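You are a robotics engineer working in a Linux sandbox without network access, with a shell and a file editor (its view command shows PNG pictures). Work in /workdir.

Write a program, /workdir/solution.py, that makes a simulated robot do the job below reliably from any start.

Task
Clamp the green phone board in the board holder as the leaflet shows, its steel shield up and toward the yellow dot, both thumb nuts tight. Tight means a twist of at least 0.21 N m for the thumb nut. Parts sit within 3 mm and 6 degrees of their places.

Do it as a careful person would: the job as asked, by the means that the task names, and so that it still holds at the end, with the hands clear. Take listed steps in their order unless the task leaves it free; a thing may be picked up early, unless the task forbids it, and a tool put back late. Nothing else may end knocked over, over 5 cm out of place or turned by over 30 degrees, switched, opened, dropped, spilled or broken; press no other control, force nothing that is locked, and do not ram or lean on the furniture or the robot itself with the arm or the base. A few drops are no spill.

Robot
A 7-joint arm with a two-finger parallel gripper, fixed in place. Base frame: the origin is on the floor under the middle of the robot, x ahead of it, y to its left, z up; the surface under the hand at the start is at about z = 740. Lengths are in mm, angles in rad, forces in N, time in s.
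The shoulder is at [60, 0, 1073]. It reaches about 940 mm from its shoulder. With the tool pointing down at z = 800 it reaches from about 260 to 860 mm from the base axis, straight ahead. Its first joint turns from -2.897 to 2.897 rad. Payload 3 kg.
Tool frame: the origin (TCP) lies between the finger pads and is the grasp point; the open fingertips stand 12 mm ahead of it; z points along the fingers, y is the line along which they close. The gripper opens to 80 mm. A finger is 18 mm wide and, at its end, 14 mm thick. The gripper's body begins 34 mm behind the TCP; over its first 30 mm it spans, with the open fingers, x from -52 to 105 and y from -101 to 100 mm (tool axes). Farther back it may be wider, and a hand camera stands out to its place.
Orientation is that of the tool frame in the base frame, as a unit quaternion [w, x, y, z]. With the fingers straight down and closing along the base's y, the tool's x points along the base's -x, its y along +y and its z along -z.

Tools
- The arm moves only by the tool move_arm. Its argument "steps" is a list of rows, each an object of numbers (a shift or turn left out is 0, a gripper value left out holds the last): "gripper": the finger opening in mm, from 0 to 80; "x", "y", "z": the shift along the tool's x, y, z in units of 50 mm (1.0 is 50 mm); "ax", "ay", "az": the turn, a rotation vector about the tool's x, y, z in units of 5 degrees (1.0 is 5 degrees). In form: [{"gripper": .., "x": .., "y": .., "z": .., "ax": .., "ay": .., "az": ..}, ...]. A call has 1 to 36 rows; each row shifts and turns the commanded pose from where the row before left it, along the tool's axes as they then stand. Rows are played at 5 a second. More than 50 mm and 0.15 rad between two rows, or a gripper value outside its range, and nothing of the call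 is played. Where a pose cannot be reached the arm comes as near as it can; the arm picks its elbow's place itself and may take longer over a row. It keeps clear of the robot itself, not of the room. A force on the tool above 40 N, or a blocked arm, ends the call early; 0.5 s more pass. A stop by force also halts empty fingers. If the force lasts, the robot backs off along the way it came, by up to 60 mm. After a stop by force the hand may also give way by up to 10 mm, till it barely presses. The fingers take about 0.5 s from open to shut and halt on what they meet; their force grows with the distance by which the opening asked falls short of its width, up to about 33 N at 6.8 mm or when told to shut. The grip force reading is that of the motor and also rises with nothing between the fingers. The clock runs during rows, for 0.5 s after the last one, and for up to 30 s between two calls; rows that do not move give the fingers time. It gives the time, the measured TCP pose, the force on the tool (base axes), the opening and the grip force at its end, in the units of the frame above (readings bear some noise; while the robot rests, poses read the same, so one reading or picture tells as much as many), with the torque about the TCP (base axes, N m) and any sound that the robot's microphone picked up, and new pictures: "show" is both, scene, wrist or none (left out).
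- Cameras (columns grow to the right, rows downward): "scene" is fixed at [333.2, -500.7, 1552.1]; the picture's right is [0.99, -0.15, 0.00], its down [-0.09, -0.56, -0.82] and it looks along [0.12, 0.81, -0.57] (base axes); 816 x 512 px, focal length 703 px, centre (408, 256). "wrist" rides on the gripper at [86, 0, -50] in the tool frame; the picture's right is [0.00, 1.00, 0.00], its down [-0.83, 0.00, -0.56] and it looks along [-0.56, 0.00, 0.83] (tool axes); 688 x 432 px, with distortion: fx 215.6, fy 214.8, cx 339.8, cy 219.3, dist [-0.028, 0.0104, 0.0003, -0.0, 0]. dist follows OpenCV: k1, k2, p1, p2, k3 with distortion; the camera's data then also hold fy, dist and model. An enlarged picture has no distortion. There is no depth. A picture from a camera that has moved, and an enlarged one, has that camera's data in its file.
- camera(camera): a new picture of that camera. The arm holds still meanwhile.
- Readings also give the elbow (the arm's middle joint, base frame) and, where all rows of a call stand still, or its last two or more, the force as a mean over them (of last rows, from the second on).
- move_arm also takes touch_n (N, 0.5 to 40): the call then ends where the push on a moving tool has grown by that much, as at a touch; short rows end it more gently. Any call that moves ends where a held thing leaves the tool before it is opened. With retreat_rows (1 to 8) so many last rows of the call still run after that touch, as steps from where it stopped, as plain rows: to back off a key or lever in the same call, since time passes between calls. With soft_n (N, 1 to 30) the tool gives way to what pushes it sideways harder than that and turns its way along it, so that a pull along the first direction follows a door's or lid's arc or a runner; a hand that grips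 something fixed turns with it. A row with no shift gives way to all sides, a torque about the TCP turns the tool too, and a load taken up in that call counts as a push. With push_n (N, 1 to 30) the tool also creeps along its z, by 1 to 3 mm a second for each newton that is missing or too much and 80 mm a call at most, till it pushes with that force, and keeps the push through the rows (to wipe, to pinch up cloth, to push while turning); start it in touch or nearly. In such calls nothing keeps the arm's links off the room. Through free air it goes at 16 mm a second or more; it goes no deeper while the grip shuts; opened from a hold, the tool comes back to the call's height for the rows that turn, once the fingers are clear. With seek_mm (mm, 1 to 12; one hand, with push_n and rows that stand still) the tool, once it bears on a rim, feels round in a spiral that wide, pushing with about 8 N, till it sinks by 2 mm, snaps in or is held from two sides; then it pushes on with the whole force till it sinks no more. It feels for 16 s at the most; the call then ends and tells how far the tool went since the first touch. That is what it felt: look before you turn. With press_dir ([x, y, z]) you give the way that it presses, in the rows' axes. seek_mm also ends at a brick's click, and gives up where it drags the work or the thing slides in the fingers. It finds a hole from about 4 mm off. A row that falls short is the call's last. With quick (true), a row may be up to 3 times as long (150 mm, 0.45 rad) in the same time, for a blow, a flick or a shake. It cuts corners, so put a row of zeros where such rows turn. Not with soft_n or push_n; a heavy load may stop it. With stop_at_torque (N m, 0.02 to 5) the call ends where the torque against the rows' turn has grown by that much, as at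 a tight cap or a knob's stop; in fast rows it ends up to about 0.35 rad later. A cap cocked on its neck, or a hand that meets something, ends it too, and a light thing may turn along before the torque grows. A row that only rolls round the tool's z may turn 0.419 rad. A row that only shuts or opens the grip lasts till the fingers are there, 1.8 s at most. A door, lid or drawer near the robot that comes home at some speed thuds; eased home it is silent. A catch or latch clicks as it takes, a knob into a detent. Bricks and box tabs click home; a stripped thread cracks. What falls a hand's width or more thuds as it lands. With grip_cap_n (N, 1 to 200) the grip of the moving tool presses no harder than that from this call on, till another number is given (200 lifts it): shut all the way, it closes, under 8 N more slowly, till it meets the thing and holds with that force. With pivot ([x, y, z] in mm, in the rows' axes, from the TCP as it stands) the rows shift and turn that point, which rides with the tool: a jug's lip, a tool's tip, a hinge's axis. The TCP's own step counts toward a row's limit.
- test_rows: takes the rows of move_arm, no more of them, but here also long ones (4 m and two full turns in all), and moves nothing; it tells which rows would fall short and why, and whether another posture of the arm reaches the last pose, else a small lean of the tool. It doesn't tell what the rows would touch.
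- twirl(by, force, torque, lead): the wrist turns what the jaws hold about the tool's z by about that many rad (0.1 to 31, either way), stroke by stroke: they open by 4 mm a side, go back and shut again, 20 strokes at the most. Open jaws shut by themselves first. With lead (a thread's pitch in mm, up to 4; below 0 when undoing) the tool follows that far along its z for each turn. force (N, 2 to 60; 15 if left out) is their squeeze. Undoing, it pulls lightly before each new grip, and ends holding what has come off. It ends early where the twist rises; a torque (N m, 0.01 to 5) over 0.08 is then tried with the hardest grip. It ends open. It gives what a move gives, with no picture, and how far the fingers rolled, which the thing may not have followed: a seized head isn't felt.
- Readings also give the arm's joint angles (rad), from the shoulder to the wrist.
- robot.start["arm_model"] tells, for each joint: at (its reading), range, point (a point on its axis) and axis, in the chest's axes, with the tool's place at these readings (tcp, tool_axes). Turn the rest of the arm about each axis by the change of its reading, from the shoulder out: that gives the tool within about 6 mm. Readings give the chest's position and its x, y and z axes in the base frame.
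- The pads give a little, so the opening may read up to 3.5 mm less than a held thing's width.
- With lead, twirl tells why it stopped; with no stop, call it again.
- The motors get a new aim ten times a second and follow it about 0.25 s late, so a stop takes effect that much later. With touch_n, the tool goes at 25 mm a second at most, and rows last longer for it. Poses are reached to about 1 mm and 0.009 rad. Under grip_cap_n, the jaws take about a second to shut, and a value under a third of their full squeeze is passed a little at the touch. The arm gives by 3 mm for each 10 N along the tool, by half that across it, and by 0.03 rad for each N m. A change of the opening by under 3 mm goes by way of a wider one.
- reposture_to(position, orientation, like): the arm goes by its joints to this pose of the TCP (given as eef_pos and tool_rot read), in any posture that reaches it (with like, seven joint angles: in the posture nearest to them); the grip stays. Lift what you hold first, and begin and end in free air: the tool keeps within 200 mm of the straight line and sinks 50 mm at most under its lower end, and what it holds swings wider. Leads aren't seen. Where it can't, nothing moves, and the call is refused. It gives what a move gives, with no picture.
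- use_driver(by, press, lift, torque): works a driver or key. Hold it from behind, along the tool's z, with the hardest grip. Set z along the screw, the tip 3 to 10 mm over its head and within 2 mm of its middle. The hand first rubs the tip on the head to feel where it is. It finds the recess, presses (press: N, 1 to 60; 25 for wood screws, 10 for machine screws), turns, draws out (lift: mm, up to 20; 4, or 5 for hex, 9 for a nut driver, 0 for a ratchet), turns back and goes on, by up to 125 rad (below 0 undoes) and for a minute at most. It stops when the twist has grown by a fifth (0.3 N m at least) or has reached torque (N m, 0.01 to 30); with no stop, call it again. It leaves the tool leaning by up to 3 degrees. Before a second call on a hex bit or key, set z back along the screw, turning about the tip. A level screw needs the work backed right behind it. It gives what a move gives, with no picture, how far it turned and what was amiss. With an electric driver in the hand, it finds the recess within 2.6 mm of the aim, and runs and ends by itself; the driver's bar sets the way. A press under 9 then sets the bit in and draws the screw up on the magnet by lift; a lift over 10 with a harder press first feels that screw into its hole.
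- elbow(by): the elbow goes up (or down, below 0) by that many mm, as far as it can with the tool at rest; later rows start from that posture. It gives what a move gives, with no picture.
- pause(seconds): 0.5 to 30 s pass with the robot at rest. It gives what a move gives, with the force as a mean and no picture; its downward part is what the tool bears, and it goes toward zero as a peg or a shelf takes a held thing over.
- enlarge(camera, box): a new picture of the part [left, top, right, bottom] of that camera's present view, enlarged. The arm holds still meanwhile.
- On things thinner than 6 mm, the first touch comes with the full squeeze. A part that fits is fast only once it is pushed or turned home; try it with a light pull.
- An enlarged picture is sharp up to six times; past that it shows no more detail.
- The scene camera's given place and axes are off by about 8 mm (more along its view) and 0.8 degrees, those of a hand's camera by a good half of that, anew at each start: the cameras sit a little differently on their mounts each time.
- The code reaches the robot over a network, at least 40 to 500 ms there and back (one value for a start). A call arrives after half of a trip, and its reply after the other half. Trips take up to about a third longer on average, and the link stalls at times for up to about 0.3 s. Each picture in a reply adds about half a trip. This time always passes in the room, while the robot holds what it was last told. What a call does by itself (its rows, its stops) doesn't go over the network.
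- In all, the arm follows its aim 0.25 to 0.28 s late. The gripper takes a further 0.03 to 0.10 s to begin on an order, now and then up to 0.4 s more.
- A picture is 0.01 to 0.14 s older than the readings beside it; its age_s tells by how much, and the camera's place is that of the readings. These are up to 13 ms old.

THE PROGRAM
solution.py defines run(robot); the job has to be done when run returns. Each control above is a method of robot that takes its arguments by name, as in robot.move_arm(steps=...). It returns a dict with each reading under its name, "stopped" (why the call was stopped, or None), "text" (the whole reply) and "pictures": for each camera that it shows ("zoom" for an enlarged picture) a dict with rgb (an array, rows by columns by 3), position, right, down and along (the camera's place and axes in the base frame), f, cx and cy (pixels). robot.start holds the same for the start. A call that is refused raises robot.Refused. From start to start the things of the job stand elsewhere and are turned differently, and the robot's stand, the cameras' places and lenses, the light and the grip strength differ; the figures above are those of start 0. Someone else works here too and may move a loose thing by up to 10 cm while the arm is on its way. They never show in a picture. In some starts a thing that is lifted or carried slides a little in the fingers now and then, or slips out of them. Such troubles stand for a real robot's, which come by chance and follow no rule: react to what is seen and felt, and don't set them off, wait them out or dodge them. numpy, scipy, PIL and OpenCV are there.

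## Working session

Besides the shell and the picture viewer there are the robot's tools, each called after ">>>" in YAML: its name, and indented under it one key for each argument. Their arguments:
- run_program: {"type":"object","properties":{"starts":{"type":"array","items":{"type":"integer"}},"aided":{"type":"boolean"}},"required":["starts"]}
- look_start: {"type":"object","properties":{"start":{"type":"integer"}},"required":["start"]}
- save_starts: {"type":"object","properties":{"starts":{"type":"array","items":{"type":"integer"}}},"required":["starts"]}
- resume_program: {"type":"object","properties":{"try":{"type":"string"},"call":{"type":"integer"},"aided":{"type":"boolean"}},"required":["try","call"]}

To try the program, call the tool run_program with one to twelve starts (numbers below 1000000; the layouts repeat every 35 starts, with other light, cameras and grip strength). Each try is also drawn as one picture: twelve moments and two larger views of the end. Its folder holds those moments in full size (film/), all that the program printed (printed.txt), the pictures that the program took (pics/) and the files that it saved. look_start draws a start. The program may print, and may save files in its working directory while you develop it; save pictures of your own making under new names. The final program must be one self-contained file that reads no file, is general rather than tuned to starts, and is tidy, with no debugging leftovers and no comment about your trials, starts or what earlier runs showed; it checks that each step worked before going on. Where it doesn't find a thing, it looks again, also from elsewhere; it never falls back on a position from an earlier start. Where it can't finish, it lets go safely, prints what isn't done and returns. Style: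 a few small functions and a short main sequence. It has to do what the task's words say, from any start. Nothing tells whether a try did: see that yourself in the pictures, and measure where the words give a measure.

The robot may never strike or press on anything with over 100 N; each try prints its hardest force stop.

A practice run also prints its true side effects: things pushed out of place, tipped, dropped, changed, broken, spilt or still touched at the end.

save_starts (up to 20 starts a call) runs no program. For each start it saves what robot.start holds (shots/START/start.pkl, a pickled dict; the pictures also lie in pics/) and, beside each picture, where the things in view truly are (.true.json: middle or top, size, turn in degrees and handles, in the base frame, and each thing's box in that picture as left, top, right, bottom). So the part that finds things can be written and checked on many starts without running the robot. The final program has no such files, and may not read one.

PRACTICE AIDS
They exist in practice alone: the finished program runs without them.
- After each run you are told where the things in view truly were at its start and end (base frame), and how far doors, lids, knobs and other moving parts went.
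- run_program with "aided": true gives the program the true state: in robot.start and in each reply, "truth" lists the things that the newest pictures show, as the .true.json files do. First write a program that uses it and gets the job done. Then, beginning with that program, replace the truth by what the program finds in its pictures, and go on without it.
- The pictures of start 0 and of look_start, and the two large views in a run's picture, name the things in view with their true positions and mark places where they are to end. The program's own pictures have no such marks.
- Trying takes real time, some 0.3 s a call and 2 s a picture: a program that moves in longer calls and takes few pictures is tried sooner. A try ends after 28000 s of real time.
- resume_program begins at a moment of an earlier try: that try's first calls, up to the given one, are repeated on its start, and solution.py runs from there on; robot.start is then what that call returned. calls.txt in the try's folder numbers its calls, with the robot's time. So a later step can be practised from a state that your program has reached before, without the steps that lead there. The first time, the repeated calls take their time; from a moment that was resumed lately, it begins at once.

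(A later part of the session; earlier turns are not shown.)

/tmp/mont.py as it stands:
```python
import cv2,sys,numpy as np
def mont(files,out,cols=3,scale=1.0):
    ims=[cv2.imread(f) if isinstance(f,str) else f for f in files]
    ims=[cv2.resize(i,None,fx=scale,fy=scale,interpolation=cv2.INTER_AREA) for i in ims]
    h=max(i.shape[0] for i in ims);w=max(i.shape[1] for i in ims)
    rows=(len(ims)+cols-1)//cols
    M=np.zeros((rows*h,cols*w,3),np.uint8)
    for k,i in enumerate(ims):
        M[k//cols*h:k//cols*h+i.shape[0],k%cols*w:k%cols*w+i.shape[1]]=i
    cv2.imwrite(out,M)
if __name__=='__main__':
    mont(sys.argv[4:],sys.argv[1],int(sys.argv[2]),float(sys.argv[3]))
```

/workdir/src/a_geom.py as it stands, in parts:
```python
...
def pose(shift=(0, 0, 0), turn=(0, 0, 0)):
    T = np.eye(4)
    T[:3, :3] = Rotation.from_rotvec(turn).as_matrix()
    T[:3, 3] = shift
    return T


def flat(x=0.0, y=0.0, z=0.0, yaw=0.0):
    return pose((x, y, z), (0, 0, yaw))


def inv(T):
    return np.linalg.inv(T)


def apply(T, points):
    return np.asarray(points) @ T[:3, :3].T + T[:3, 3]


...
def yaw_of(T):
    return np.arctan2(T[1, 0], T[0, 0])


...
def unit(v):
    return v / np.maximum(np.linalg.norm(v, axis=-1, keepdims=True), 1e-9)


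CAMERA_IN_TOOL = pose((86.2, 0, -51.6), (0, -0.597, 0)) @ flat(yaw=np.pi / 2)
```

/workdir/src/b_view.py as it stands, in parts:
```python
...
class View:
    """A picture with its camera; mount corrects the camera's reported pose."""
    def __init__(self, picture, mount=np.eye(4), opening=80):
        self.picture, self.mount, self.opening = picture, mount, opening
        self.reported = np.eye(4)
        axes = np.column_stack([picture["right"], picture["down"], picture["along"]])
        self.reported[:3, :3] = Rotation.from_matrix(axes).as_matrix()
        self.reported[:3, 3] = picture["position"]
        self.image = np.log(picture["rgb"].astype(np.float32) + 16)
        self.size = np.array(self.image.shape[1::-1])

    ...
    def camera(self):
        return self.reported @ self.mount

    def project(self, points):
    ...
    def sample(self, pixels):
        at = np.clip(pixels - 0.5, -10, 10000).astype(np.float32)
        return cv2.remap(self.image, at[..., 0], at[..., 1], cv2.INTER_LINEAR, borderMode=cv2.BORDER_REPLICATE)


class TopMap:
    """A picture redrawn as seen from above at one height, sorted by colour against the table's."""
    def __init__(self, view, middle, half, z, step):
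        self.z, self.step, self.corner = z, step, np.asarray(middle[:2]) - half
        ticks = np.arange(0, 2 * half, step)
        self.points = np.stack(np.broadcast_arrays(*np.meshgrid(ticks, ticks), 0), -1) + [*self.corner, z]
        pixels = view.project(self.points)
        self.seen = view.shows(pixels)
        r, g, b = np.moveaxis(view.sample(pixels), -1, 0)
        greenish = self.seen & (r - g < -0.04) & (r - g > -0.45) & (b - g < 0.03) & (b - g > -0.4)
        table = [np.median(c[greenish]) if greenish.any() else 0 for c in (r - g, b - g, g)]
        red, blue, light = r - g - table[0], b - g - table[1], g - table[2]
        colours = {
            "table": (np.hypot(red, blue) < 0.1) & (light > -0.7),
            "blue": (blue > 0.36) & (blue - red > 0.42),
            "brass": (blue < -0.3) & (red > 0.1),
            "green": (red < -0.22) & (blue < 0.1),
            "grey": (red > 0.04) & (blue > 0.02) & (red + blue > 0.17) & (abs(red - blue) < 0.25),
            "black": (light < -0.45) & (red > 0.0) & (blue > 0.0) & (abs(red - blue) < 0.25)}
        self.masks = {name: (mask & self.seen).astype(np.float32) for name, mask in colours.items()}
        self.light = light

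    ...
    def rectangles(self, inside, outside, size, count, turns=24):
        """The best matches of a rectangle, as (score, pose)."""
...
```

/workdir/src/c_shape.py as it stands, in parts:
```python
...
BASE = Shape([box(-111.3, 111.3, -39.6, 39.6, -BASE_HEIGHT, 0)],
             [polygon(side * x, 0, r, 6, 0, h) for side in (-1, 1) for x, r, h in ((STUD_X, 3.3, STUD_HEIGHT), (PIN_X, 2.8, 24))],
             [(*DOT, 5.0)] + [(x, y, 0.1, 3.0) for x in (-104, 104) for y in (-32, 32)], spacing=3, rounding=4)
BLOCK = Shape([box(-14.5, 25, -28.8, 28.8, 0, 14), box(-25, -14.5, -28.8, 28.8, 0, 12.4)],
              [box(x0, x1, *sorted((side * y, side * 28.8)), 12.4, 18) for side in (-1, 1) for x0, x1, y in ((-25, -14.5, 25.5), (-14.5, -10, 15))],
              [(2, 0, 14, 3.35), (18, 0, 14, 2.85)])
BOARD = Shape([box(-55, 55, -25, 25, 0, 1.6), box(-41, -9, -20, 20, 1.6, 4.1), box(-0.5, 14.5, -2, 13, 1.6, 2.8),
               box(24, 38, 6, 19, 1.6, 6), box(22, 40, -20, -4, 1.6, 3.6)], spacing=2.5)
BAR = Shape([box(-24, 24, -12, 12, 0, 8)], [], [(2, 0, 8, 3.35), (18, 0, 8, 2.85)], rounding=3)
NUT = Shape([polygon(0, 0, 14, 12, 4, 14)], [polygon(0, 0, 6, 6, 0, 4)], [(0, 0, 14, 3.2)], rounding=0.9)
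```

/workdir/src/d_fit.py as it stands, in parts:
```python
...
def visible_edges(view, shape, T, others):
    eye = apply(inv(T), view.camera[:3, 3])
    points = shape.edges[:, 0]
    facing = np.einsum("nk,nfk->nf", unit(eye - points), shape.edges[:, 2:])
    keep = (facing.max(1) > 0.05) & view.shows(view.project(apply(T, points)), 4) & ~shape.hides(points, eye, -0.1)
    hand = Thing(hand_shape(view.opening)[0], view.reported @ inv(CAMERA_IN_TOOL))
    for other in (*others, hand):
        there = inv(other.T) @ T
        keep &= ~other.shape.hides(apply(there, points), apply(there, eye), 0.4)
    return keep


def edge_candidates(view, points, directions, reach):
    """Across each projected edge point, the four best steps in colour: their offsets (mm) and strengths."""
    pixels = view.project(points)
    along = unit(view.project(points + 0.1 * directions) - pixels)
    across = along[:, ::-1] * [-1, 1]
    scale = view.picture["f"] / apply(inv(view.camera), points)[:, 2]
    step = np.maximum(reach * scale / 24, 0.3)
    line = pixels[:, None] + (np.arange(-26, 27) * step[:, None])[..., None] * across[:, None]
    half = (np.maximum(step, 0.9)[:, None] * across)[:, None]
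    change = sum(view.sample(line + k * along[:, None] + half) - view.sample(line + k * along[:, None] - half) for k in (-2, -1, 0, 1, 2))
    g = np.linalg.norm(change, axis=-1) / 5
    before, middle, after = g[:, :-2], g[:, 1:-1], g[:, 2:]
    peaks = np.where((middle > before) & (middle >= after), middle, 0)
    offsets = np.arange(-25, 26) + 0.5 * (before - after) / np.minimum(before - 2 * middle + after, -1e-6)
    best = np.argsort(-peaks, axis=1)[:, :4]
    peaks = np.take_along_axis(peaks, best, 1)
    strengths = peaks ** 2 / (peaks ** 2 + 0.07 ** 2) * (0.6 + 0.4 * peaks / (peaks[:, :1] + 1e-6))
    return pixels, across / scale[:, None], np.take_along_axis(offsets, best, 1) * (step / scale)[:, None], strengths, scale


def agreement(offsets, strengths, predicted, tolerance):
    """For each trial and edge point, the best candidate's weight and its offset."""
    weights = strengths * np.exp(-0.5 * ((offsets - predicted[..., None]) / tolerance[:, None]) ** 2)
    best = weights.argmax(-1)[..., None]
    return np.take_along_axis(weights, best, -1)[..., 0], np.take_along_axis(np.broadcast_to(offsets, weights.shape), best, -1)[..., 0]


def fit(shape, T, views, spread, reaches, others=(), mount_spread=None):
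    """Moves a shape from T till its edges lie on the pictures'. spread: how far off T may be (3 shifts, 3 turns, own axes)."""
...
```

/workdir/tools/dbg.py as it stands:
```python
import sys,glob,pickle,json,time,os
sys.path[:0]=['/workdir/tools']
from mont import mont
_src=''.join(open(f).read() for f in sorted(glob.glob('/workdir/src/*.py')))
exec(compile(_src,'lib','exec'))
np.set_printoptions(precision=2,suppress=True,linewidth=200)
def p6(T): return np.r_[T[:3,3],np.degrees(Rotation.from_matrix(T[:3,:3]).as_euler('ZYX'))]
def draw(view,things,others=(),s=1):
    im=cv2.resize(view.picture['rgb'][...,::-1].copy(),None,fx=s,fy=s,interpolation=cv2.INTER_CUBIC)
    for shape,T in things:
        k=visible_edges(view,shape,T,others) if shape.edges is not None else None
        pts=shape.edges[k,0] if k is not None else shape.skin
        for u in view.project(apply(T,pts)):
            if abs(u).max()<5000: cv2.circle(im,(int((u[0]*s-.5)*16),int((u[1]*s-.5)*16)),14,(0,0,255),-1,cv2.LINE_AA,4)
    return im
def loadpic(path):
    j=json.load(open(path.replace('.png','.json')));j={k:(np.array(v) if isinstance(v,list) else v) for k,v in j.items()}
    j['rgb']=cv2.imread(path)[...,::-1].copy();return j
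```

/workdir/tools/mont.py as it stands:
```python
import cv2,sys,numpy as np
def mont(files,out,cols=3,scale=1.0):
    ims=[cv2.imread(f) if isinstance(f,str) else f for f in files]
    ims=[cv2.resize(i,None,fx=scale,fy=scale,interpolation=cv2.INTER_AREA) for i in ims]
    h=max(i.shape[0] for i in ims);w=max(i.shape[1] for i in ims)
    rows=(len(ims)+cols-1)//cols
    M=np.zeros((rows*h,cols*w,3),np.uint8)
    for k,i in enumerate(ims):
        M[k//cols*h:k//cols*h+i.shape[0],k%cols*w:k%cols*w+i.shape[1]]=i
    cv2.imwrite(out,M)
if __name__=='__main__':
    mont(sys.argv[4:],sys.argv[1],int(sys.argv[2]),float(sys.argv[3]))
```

View /workdir/view/a.png

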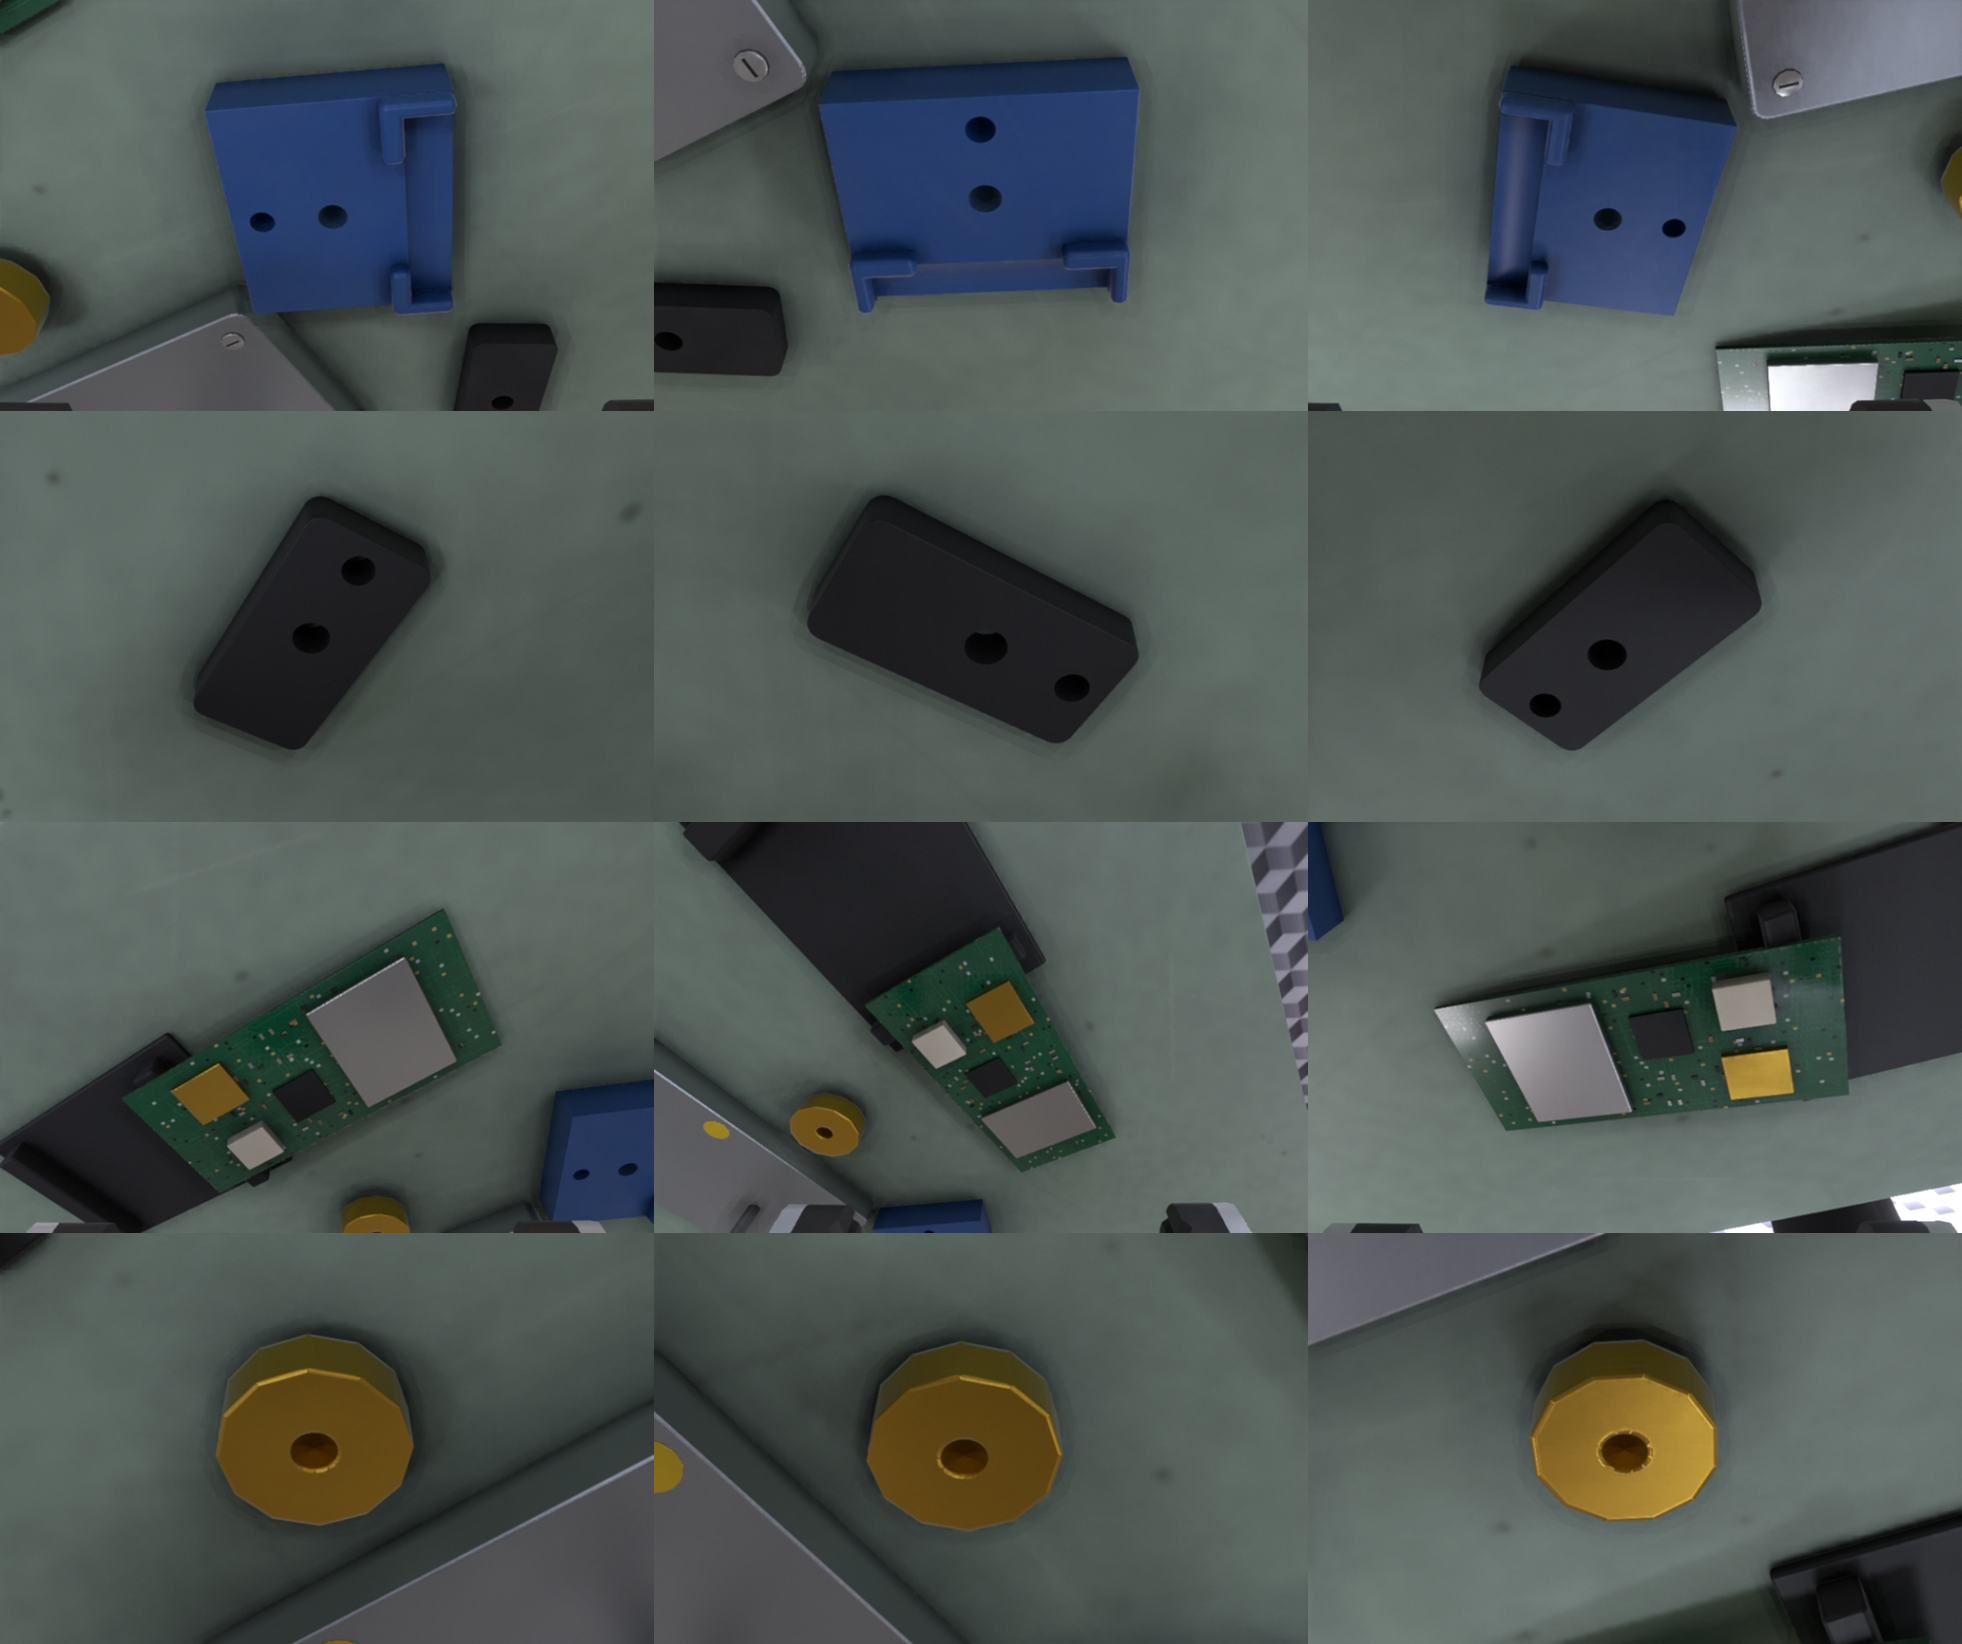

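```bash
cd /workdir; python - <<'E'
import re
s=open('src/b_view.py').read()
s=s.replace('self.image = np.log(picture["rgb"].astype(np.float32) + 16)','self.image = picture["rgb"].astype(np.float32) + 16')
s=s.replace('r, g, b = np.moveaxis(view.sample(pixels), -1, 0)','r, g, b = np.moveaxis(np.log(view.sample(pixels)), -1, 0)')
open('src/b_view.py','w').write(s)
s=open('src/d_fit.py').read()
old=s[s.index('    change = sum('):s.index('    before, middle')]
new='''    left, right = (sum(view.sample(line + k * along[:, None] + side * half) for k in (-2, -1, 0, 1, 2)) for side in (-1, 1))
    g = np.linalg.norm((right - left) / (right + left).mean(1, keepdims=True), axis=-1) * 2
'''
s=s.replace(old,new)
open('src/d_fit.py','w').write(s)
E
cat > tools/bundle.py <<'E'
exec(open('/workdir/tools/dbg.py').read())
from scipy.optimize import least_squares
GAM=float(sys.argv[1]) if len(sys.argv)>1 else 1
def mk(pic,m=np.eye(4)):
    v=View(pic,m); v.image=((pic['rgb'].astype(np.float32)/128)**GAM)*128+16; return v
def handeye(views,Ts,T0):
    seen=[apply(inv(v.camera)@T,BASE.corners) for v,T in zip(views,Ts)]
    def res(x):
        T=T0@flat(*x[:4]); m=pose(x[4:7],x[7:])
        return np.r_[np.ravel([apply(inv(v.reported@m)@T,BASE.corners)-s for v,s in zip(views,seen)])/2,x[2]/0.5,x[4:]/[4,4,10,.008,.008,.008]]
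    x=least_squares(res,np.zeros(10)).x
    return T0@flat(*x[:4]),pose(x[4:7],x[7:])
kinds={'jaw block':BLOCK,'clamp bar':BAR,'green phone board':BOARD,'thumb nut':NUT}
out={}
for s in (1,5,7,10,13,16,18,19):
    D=pickle.load(open(f'/workdir/runs/006_start{s}/log.pkl','rb'))
    log=D['log']; B=D['B']
    m=TopMap(View(log[0]['pic']),B[:3,3],200,752,2)
    sc,T=m.rectangles(m.masks['grey'],1-m.masks['grey'],(222,80),1,90)[0]
    if T[:2,0]@B[:2,0]<0: T=T@flat(yaw=np.pi)
    vs=[];mount=np.eye(4);Ts=[]
    for l in log:
        if l['tag'] in('base0','cal'):
            v=mk(l['pic'],mount); vs.append(v)
            g=fit(BASE,T,[v],(6,6,10,.01,.01,.02),(14,7,3.5,1.5,1.2))
            Ts=[fit(BASE,T,[u],(6,6,10,.01,.01,.02),(14,7,3.5,1.5,1.2)).T for u in vs]
            T,mount=handeye(vs,Ts,flat(*T[:2,3],752,yaw_of(T)))
            for u in vs:u.mount=mount
    f=fit(BASE,T,vs,(2,2,1,.002,.002,.01),(2.5,1.2,1.2),mount_spread=(2,2,2,.004,.004,.004))
    print(s,'he',p6(T),p6(mount),'joint',p6(f.T),round(f.outline,2),round(f.circles,2),'mount',p6(f.mount))
    items=[('base',f.T,vs)]
    for name,shape in kinds.items():
        near=[mk(l['pic'],f.mount) for l in log if l['tag']=='near '+name]
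        if not near or name=='green phone board': continue
        t=min([t for t in D['truth2'] if t['name']==name],key=lambda t:np.linalg.norm(apply(near[0].reported@inv(CAMERA_IN_TOOL),(0,0,70))-t['centre']))
        fs=[fit(shape,flat(*t['centre'][:2],740,np.radians(t['yaw'])+a),near,(2,2,2,.001,.001,.05),(4,2,1.2,.8)) for a in ((0,np.pi) if shape is not NUT else (0,.13,.26,.39))]
        g=max(fs,key=lambda f:f.outline+f.circles)
        print('    ',name,p6(g.T),t['centre'],t['yaw'],round(g.outline,2),round(g.circles,2),'single z',[round(fit(shape,g.T,[v],(2,2,2,.001,.001,.05),(1.5,.8,.8)).T[2,3],2) for v in near])
        if g.outline>.6: items.append((name,g.T,near))
    out[s]=(f.mount,[(n,T,[v.picture for v in vs]) for n,T,vs in items])
pickle.dump(out,open('/workdir/tools/bundle.pkl','wb'))
E
python tools/bundle.py 2.2; python tools/bundle.py 1
```

```text
1 he [523.47 523.19 752.13 -44.93   0.     0.  ] [ 1.57 -1.8   6.57  0.15 -0.01 -0.07] joint [523.52 523.53 753.16 -45.01  -0.03   0.2 ] 0.84 0.76 mount [ 1.45 -1.51  5.67  0.25  0.   -0.13]
     jaw block [378.69 590.99 740.77 -69.28  -0.06   0.  ] [379.0, 591.0, 749.0] -69.0 0.73 0.93 single z [np.float64(740.1), np.float64(740.21), np.float64(740.23)]
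     clamp bar [544.05 339.15 741.42 139.13  -0.    -0.  ] [544.0, 339.0, 744.0] 140.0 0.73 0.9 single z [np.float64(740.07), np.float64(740.43), np.float64(739.96)]
     thumb nut [434.33 511.58 740.94  -1.85  -0.01   0.  ] [434.0, 511.0, 747.0] -19.0 0.66 0.77 single z [np.float64(741.18), np.float64(740.7), np.float64(739.0)]
5 he [488.48 558.01 752.17 -45.15   0.     0.  ] [-0.36  1.41  3.34 -0.41 -0.4  -0.68] joint [488.28 558.32 753.51 -44.98   0.04   0.17] 0.86 0.8 mount [-0.68  1.38  1.91 -0.58 -0.29 -0.83]
     jaw block [ 604.6   398.75  740.78 -114.33    0.      0.01] [604.0, 399.0, 749.0] -114.0 0.69 0.84 single z [np.float64(740.62), np.float64(740.23), np.float64(740.44)]
     clamp bar [302.56 573.61 741.4   65.13   0.03  -0.02] [302.0, 574.0, 744.0] 65.0 0.75 0.89 single z [np.float64(739.86), np.float64(739.97), np.float64(740.33)]
7 he [487.89 557.44 752.14 -44.97   0.     0.  ] [-0.53 -4.19  1.68  0.07  0.07  0.  ] joint [488.02 557.69 752.95 -45.04  -0.05   0.26] 0.84 0.77 mount [-0.82 -4.13  0.95  0.15  0.11 -0.08]
     jaw block [517.53 320.87 740.34 138.73   0.04  -0.02] [518.0, 321.0, 749.0] 139.0 0.69 0.9 single z [np.float64(740.26), np.float64(739.89), np.float64(739.81)]
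     clamp bar [ 309.1   566.38  740.48 -174.96   -0.01   -0.04] [309.0, 567.0, 744.0] -175.0 0.82 0.92 single z [np.float64(740.03), np.float64(739.67), np.float64(739.67)]
     thumb nut [266.79 524.62 740.63 -98.59  -0.     0.01] [267.0, 525.0, 747.0] -114.0 0.68 0.81 single z [np.float64(740.9), np.float64(738.91), np.float64(739.1)]
10 he [739.77 300.15 752.1  -90.03   0.     0.  ] [ 0.66 -1.42  5.57 -0.07  0.1   0.57] joint [739.88 300.36 752.92 -89.98   0.07   0.24] 0.87 0.78 mount [ 0.32 -0.8   4.84 -0.1   0.18  0.63]
     clamp bar [730.77 153.17 740.96  22.21  -0.01   0.  ] [731.0, 153.0, 744.0] 22.0 0.77 0.91 single z [np.float64(739.75), np.float64(739.63), np.float64(739.28)]
     thumb nut [636.99 122.14 740.78  61.27   0.    -0.01] [637.0, 122.0, 747.0] 45.0 0.67 0.78 single z [np.float64(740.72), np.float64(739.07), np.float64(738.81)]
13 he [559.11 558.29 752.21 -45.07   0.     0.  ] [ 2.88 -2.33  2.22 -0.05  0.02  0.03] joint [559.08 558.45 752.75 -45.15   0.02   0.23] 0.8 0.73 mount [ 2.8  -2.17  1.89  0.03  0.01 -0.01]
     jaw block [670.9  322.79 739.71 -60.2    0.02   0.01] [671.0, 323.0, 749.0] -60.0 0.77 0.97 single z [np.float64(739.66), np.float64(739.59), np.float64(739.75)]
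     clamp bar [399.3  545.93 740.19 -22.55  -0.01  -0.01] [399.0, 546.0, 744.0] -23.0 0.86 0.93 single z [np.float64(739.67), np.float64(739.5), np.float64(739.5)]
     thumb nut [312.3  562.98 740.05 139.31   0.01  -0.01] [312.0, 563.0, 747.0] 126.0 0.67 0.8 single z [np.float64(738.86), np.float64(738.57), np.float64(737.35)]
16 he [559.12 558.47 752.13 -45.17   0.     0.  ] [ 2.42  3.24 19.   -0.28  0.13 -0.  ] joint [559.05 558.66 753.1  -45.07   0.03   0.08] 0.87 0.8 mount [ 1.8   3.67 18.12 -0.33  0.28 -0.03]
     thumb nut [514.27 525.02 741.11  28.77   0.    -0.  ] [514.0, 525.0, 747.0] 14.0 0.69 0.73 single z [np.float64(740.68), np.float64(740.74), np.float64(740.94)]
18 he [523.64 523.19 752.12 -45.05   0.     0.  ] [ 0.55 -2.67 -2.6  -0.    0.13  0.13] joint [523.58 523.45 753.37 -44.97  -0.01   0.2 ] 0.81 0.74 mount [ 0.37 -1.88 -3.77 -0.06  0.19  0.17]
     jaw block [458.02 491.68 741.09  52.63   0.05  -0.02] [458.0, 491.0, 749.0] 53.0 0.67 0.93 single z [np.float64(740.25), np.float64(740.32), np.float64(740.64)]
     clamp bar [554.11 398.72 741.44 -15.01  -0.04   0.  ] [554.0, 398.0, 744.0] -15.0 0.79 0.91 single z [np.float64(740.43), np.float64(740.05), np.float64(740.28)]
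     thumb nut [ 388.97  608.88  741.37 -163.87    0.01    0.01] [389.0, 608.0, 747.0] -180.0 0.67 0.77 single z [np.float64(741.32), np.float64(740.44), np.float64(739.26)]
19 he [523.61 523.17 752.08 -45.11   0.     0.  ] [ 2.37  2.21 -5.98 -0.17 -0.13 -0.19] joint [523.62 523.35 752.76 -45.08   0.01   0.18] 0.88 0.79 mount [ 2.2   2.33 -6.6  -0.19 -0.09 -0.24]
     jaw block [323.65 587.5  739.99  13.32   0.03  -0.01] [324.0, 587.0, 749.0] 13.0 0.82 0.96 single z [np.float64(739.74), np.float64(739.76), np.float64(740.07)]
     clamp bar [ 296.05  486.38  740.23 -133.4    -0.      0.01] [296.0, 486.0, 744.0] -133.0 0.84 0.96 single z [np.float64(739.36), np.float64(739.7), np.float64(739.79)]
     thumb nut [563.39 231.64 740.39 131.31   0.    -0.  ] [563.0, 231.0, 747.0] 119.0 0.69 0.82 single z [np.float64(740.28), np.float64(740.03), np.float64(737.59)]
1 he [523.51 523.26 752.12 -44.9    0.     0.  ] [ 1.55 -1.94  6.84  0.13  0.01 -0.09] joint [523.59 523.53 752.97 -45.02  -0.05   0.11] 0.86 0.73 mount [ 1.5  -1.75  6.1   0.26 -0.01 -0.15]
     jaw block [378.79 591.05 740.39 -69.36  -0.07   0.  ] [379.0, 591.0, 749.0] -69.0 0.7 0.87 single z [np.float64(739.61), np.float64(739.81), np.float64(739.75)]
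     clamp bar [544.1  339.07 741.13 139.09  -0.01   0.01] [544.0, 339.0, 744.0] 140.0 0.7 0.9 single z [np.float64(739.47), np.float64(739.9), np.float64(739.43)]
     thumb nut [434.23 511.54 740.66  -5.77  -0.     0.  ] [434.0, 511.0, 747.0] -19.0 0.67 0.82 single z [np.float64(740.94), np.float64(740.72), np.float64(737.84)]
5 he [488.53 558.06 752.16 -45.15   0.     0.  ] [-0.35  1.3   3.44 -0.41 -0.41 -0.7 ] joint [488.31 558.36 753.49 -45.01   0.03   0.15] 0.85 0.77 mount [-0.66  1.38  2.02 -0.56 -0.3  -0.83]
     jaw block [ 604.61  398.76  740.76 -114.34    0.     -0.  ] [604.0, 399.0, 749.0] -114.0 0.67 0.84 single z [np.float64(740.08), np.float64(740.12), np.float64(740.32)]
     clamp bar [302.56 573.61 741.41  65.15   0.03  -0.02] [302.0, 574.0, 744.0] 65.0 0.72 0.89 single z [np.float64(739.74), np.float64(739.83), np.float64(740.22)]
7 he [487.98 557.49 752.12 -44.99   0.     0.  ] [-0.64 -4.33  1.86  0.08  0.09 -0.03] joint [488.11 557.74 753.08 -45.09  -0.07   0.24] 0.85 0.75 mount [-0.87 -4.02  1.05  0.18  0.11 -0.07]
     jaw block [517.59 320.84 740.38 138.77  -0.01  -0.02] [518.0, 321.0, 749.0] 139.0 0.66 0.85 single z [np.float64(739.52), np.float64(739.71), np.float64(739.67)]
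     clamp bar [ 309.22  566.39  740.55 -174.96   -0.03   -0.03] [309.0, 567.0, 744.0] -175.0 0.83 0.88 single z [np.float64(739.88), np.float64(739.57), np.float64(739.57)]
     thumb nut [266.78 524.6  740.7  -98.31   0.01   0.02] [267.0, 525.0, 747.0] -114.0 0.68 0.87 single z [np.float64(740.93), np.float64(740.28), np.float64(738.92)]
10 he [739.81 300.14 752.09 -90.03   0.     0.  ] [ 0.66 -1.41  5.67 -0.07  0.1   0.57] joint [739.91 300.34 752.87 -89.98   0.08   0.22] 0.86 0.75 mount [ 0.36 -0.86  4.95 -0.1   0.17  0.62]
     clamp bar [730.73 153.16 740.91  22.19   0.01   0.01] [731.0, 153.0, 744.0] 22.0 0.75 0.91 single z [np.float64(739.31), np.float64(739.49), np.float64(739.15)]
     thumb nut [636.92 122.25 740.85  61.01  -0.    -0.01] [637.0, 122.0, 747.0] 45.0 0.67 0.84 single z [np.float64(740.03), np.float64(739.9), np.float64(740.11)]
13 he [559.05 558.24 752.11 -45.12   0.     0.  ] [ 2.93 -2.33  2.74 -0.02 -0.    0.05] joint [559.14 558.47 752.78 -45.16  -0.     0.18] 0.77 0.68 mount [ 2.76 -2.19  2.08  0.04  0.01 -0.01]
     jaw block [670.93 322.82 739.6  -60.23   0.03   0.01] [671.0, 323.0, 749.0] -60.0 0.72 0.88 single z [np.float64(739.23), np.float64(739.2), np.float64(739.35)]
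     clamp bar [399.25 545.95 740.12 -22.52  -0.02  -0.02] [399.0, 546.0, 744.0] -23.0 0.81 0.9 single z [np.float64(739.26), np.float64(739.15), np.float64(739.14)]
     thumb nut [312.28 563.02 739.87 139.42   0.    -0.  ] [312.0, 563.0, 747.0] 126.0 0.65 0.86 single z [np.float64(738.89), np.float64(739.93), np.float64(737.22)]
16 he [559.15 558.51 752.13 -45.17   0.     0.  ] [ 2.42  3.18 19.1  -0.27  0.13 -0.02] joint [559.1  558.7  752.98 -45.1    0.01   0.07] 0.89 0.77 mount [ 1.73  3.51 18.3  -0.3   0.29 -0.06]
     thumb nut [514.33 525.04 740.8   28.65   0.01  -0.01] [514.0, 525.0, 747.0] 14.0 0.67 0.73 single z [np.float64(740.58), np.float64(740.57), np.float64(740.67)]
18 he [523.68 523.2  752.11 -45.04   0.     0.  ] [ 0.53 -2.74 -2.35 -0.01  0.14  0.12] joint [523.62 523.46 753.5  -44.98  -0.02   0.17] 0.78 0.7 mount [ 0.39 -1.85 -3.6  -0.06  0.19  0.17]
     jaw block [458.06 491.68 741.12  52.84   0.03  -0.03] [458.0, 491.0, 749.0] 53.0 0.62 0.85 single z [np.float64(740.17), np.float64(740.19), np.float64(740.49)]
     clamp bar [554.01 398.63 741.48 -14.88  -0.01  -0.02] [554.0, 398.0, 744.0] -15.0 0.72 0.85 single z [np.float64(740.03), np.float64(739.78), np.float64(739.88)]
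     thumb nut [ 388.97  608.88  741.38 -163.45    0.01    0.01] [389.0, 608.0, 747.0] -180.0 0.65 0.9 single z [np.float64(741.31), np.float64(740.24), np.float64(739.29)]
19 he [523.66 523.22 752.07 -45.11   0.     0.  ] [ 2.33  2.17 -5.87 -0.17 -0.12 -0.2 ] joint [523.66 523.39 752.74 -45.1   -0.01   0.16] 0.88 0.77 mount [ 2.2   2.27 -6.5  -0.17 -0.09 -0.25]
     jaw block [323.65 587.5  739.93  13.32   0.02  -0.01] [324.0, 587.0, 749.0] 13.0 0.8 0.95 single z [np.float64(739.6), np.float64(739.66), np.float64(739.74)]
     clamp bar [ 296.05  486.38  740.18 -133.44    0.      0.01] [296.0, 486.0, 744.0] -133.0 0.84 0.96 single z [np.float64(739.18), np.float64(739.56), np.float64(739.67)]
     thumb nut [563.4  231.63 740.27 132.57  -0.01  -0.  ] [563.0, 231.0, 747.0] 119.0 0.7 0.87 single z [np.float64(740.06), np.float64(739.59), np.float64(740.08)]
```

```bash
cd /workdir; python - <<'E'
s=open('src/b_view.py').read()
s=s.replace('self.image = picture["rgb"].astype(np.float32) + 16','self.image = (picture["rgb"].astype(np.float32) / 128) ** 2.2 + 0.04')
s=s.replace('r, g, b = np.moveaxis(np.log(view.sample(pixels)), -1, 0)','r, g, b = np.moveaxis(np.log(view.sample(pixels)), -1, 0) / 2.2')
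open('src/b_view.py','w').write(s)
s=open('src/d_fit.py').read()
s=s.replace("axis=-1) * 2\n","axis=-1)\n")
open('src/d_fit.py','w').write(s)
E
cat > tools/bundle2.py <<'E'
exec(open('/workdir/tools/dbg.py').read())
from scipy.optimize import least_squares
data=pickle.load(open('/workdir/tools/bundle.pkl','rb'))
kinds={'jaw block':BLOCK,'clamp bar':BAR,'green phone board':BOARD,'thumb nut':NUT,'base':BASE}
# global parameters
names=['bz','top_sil_out_l','top_sil_out_s','top_in_out_l','top_in_out_s','top_sil_z','top_in_z','bot_z','bot_out','sx','sy','sz','sr','dx','dy','dz','dr',
 'blk_hx','blk_hy','blk_h','blk_r1','blk_r2','bar_hx','bar_hy','bar_r1','bar_r2','nut_top_r','nut_top_z','nut_bot_r','nut_bot_z','nut_hole','nut_hole_z','blk_x1','blk_x2','bar_x1','bar_x2','ledge_z','ledge_x']
G=np.zeros(len(names)); ix={n:k for k,n in enumerate(names)}
def basis(name,shape,keep,eye):
    E=shape.edges[keep]; P=E[:,0]; circ=shape.on_circle[keep]
    D=np.zeros((len(P),3,len(names)))
    facing=np.einsum('nk,nfk->nf',unit(eye-P),E[:,2:])
    sil=facing.min(1)<0.05; n=E[:,2]; up=E[:,3,2]>.5; down=E[:,3,2]<-.5; Z=np.array([0,0,1.])
    out=np.cross(E[:,1],Z)
    def put(k,m,d): D[m,:,ix[k]]=np.broadcast_to(d,P.shape)[m]
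    if name=='base':
        put('bz',np.ones(len(P),bool),Z)
        lng=abs(n[:,1])>.5
        for t,m in (('sil',sil),('in',~sil)):
            put(f'top_{t}_out_l',~circ&up&m&lng,n);put(f'top_{t}_out_s',~circ&up&m&~lng,n);put(f'top_{t}_z',~circ&up&m,Z)
        put('bot_z',~circ&down,Z);put('bot_out',~circ&down,n)
        scr=circ&(abs(P[:,0])>90);dot=circ&~scr
        put('sx',scr,np.sign(P)*[1,0,0]);put('sy',scr,np.sign(P)*[0,1,0]);put('sz',scr,Z);put('sr',scr,out)
        put('dx',dot,[1,0,0]);put('dy',dot,[0,1,0]);put('dr',dot,out)
    if name in('jaw block','clamp bar'):
        k='blk' if name=='jaw block' else 'bar'
        put(k+'_hx',~circ&(abs(P[:,0])>23.9),np.sign(P)*[1,0,0]);put(k+'_hy',~circ&(abs(P[:,1])>shape.high[1]-.01),np.sign(P)*[0,1,0])
        put(k+'_r1',circ&(P[:,0]<10),out);put(k+'_r2',circ&(P[:,0]>10),out)
        put(k+'_x1',circ&(P[:,0]<10),[1,0,0]);put(k+'_x2',circ&(P[:,0]>10),[1,0,0])
        if k=='blk':
            put('blk_h',P[:,2]>13.9,Z);put('ledge_z',abs(P[:,2]-12.4)<.01,Z);put('ledge_x',abs(P[:,0]+14.5)<.01,[1,0,0])
    if name=='thumb nut':
        rad=unit(P*[1,1,0])
        put('nut_top_r',~circ&(P[:,2]>9),rad);put('nut_top_z',~circ&(P[:,2]>13.9),Z);put('nut_bot_r',~circ&(P[:,2]<9),rad);put('nut_bot_z',~circ&(P[:,2]<4.1),Z)
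        put('nut_hole',circ,rad);put('nut_hole_z',circ,Z)
    return P,E[:,1],D
state={s:[m,[(n,flat(*T[:2,3],752 if n=='base' else 740,yaw_of(T)),[View(p) for p in ps]) for n,T,ps in it]] for s,(m,it) in data.items()}
for it in range(6):
    nloc=sum(6+3*len(v[1]) for v in state.values()); N=len(names)+nloc
    H=np.zeros((N,N));b=np.zeros(N);o=len(names);stat={}
    H[:o,:o]+=np.eye(o)/0.7**2;b[:o]-=G/0.7**2
    for s,(m,items) in state.items():
        for j,(n,T,vs) in enumerate(items):
            for v in vs:
                v.mount=m; keep=visible_edges(v,kinds[n],T,())
                P,dirs,D=basis(n,kinds[n],keep,apply(inv(T),v.camera[:3,3]));P=P+D@G
                px,ac,off,st,sc=edge_candidates(v,apply(T,P),dirs@T[:3,:3].T,2)
                tol=np.maximum(1.0/sc,[.8,.5,.3,.25,.2,.2][it])
                w,t=agreement(off,st,np.zeros(len(P)),tol)
                f=lambda q:((v.project(q)-px)*ac).sum(1)
                J=np.zeros((len(P),N))
                g=np.array([f(apply(T,P+.01*e))*100 for e in np.eye(3)]).T
                J[:,:len(names)]=np.einsum('nk,nkp->np',g,D)
                J[:,o+6+3*j]=g[:,0];J[:,o+7+3*j]=g[:,1];J[:,o+8+3*j]=f(apply(T@flat(yaw=1e-4),P))*1e4
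                for k,e in enumerate(np.eye(6)*1e-4):
                    v.mount=m@pose(e[:3],e[3:]);J[:,o+k]=f(apply(T,P))*1e4
                v.mount=m
                W=w/tol**2/4;H+=(J.T*W)@J;b+=J.T@(W*t)
                stat.setdefault(n,[]).append(np.sqrt((w*t*t).sum()/w.sum()))
        o+=6+3*len(items)
    x=np.linalg.solve(H+1e-6*np.eye(N),b);G+=x[:len(names)];o=len(names)
    for s,v in state.items():
        v[0]=v[0]@pose(x[o:o+3],x[o+3:o+6]);v[1]=[(n,T@flat(*x[o+6+3*j:o+8+3*j],0,x[o+8+3*j]),vs) for j,(n,T,vs) in enumerate(v[1])];o+=6+3*len(v[1])
    print({k:round(np.mean(v),3) for k,v in stat.items()})
sd=np.sqrt(np.diag(np.linalg.inv(H+1e-6*np.eye(N))))
for n,g,e in zip(names,G,sd):print(n,round(g,2),'+-',round(e,2))
for s,v in state.items():print(s,p6(v[0]),p6(v[1][0][1]))
pickle.dump({s:(m,[(n,T) for n,T,_ in it]) for s,(m,it) in state.items()},open('/workdir/tools/bundle2.pkl','wb'))
E
python tools/bundle2.py
```

```text
{'base': np.float64(0.414), 'jaw block': np.float64(0.328), 'clamp bar': np.float64(0.378), 'thumb nut': np.float64(0.405)}
{'base': np.float64(0.259), 'jaw block': np.float64(0.165), 'clamp bar': np.float64(0.164), 'thumb nut': np.float64(0.202)}
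{'base': np.float64(0.247), 'jaw block': np.float64(0.123), 'clamp bar': np.float64(0.102), 'thumb nut': np.float64(0.134)}
{'base': np.float64(0.244), 'jaw block': np.float64(0.11), 'clamp bar': np.float64(0.084), 'thumb nut': np.float64(0.12)}
{'base': np.float64(0.243), 'jaw block': np.float64(0.105), 'clamp bar': np.float64(0.078), 'thumb nut': np.float64(0.107)}
{'base': np.float64(0.243), 'jaw block': np.float64(0.104), 'clamp bar': np.float64(0.077), 'thumb nut': np.float64(0.104)}
bz 0.03 +- 0.14
top_sil_out_l 0.27 +- 0.04
top_sil_out_s 0.51 +- 0.07
top_in_out_l -0.09 +- 0.06
top_in_out_s 0.0 +- 0.7
top_sil_z -0.22 +- 0.15
top_in_z -1.39 +- 0.35
bot_z -1.16 +- 0.42
bot_out -0.18 +- 0.08
sx 0.3 +- 0.06
sy -0.0 +- 0.03
sz 0.19 +- 0.15
sr -0.28 +- 0.02
dx -0.08 +- 0.05
dy -0.21 +- 0.05
dz 0.0 +- 0.7
dr -0.1 +- 0.03
blk_hx -0.02 +- 0.02
blk_hy 0.09 +- 0.02
blk_h -0.39 +- 0.03
blk_r1 -0.0 +- 0.02
blk_r2 -0.0 +- 0.02
bar_hx -0.08 +- 0.02
bar_hy -0.11 +- 0.01
bar_r1 0.02 +- 0.02
bar_r2 0.02 +- 0.02
nut_top_r 0.03 +- 0.01
nut_top_z -0.11 +- 0.03
nut_bot_r 0.04 +- 0.03
nut_bot_z 1.04 +- 0.07
nut_hole 0.18 +- 0.02
nut_hole_z 0.02 +- 0.04
blk_x1 0.04 +- 0.04
blk_x2 0.09 +- 0.04
bar_x1 0.01 +- 0.03
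bar_x2 0.06 +- 0.03
ledge_z -0.24 +- 0.05
ledge_x -0.07 +- 0.03
1 [ 1.41 -2.57  5.82  0.31 -0.   -0.25] [523.59 523.53 752.   -45.05   0.     0.  ]
5 [-0.43  0.29  2.24 -0.58 -0.35 -0.94] [488.48 558.27 752.   -45.02   0.     0.  ]
7 [-0.7  -4.6   0.87  0.15  0.09 -0.12] [488.07 557.75 752.   -45.04   0.     0.  ]
10 [ 0.49 -1.6   4.77 -0.1   0.15  0.53] [739.96 300.36 752.   -90.01   0.     0.  ]
13 [ 2.83 -2.12  1.66 -0.02  0.02  0.04] [558.94 558.47 752.   -45.1    0.     0.  ]
16 [ 2.19  3.06 18.31 -0.34  0.2  -0.09] [559.05 558.6  752.   -45.1    0.     0.  ]
18 [ 0.38 -3.05 -3.43  0.03  0.17  0.04] [523.68 523.48 752.   -45.06   0.     0.  ]
19 [ 2.14  2.05 -6.77 -0.19 -0.08 -0.26] [523.61 523.37 752.   -45.08   0.     0.  ]
```

```bash
cd /workdir; cat > /tmp/v.py <<'E'
exec(open('/workdir/tools/dbg.py').read())
data=pickle.load(open('/workdir/tools/bundle.pkl','rb'));st=pickle.load(open('/workdir/tools/bundle2.pkl','rb'))
ims=[]
for s in (10,19):
  m,it=st[s];T=it[0][1]
  for pic in data[s][1][0][2][1:]:
    v=View(pic,m)
    for side in (-1,1):
        c=v.project(apply(T,(side*78,0,22)));S=6;R=30*v.picture['f']/apply(inv(v.camera)@T,(side*78,0,22))[2]
        S=190/R
        M=np.array([[S,0,190-S*(c[0]-.5)],[0,S,190-S*(c[1]-.5)]])
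        im=cv2.warpAffine(pic['rgb'][...,::-1].copy(),M,(380,380),flags=cv2.INTER_CUBIC)
        for x,z,r in ((72,34,3),(88,24,2.5),(72,0,3),(88,0,2.5)):
            a=np.linspace(0,6.28,16)
            for u in v.project(apply(T,np.c_[side*x+r*np.cos(a),r*np.sin(a),z+0*a])):
                q=(u-c)*S+190; cv2.circle(im,(int(q[0]*16),int(q[1]*16)),12,(0,0,255),-1,cv2.LINE_AA,4)
        ims.append(im)
mont(ims,'/workdir/view/a.png',5,1.0)
E
python /tmp/v.py
```

```text
(no output)
```

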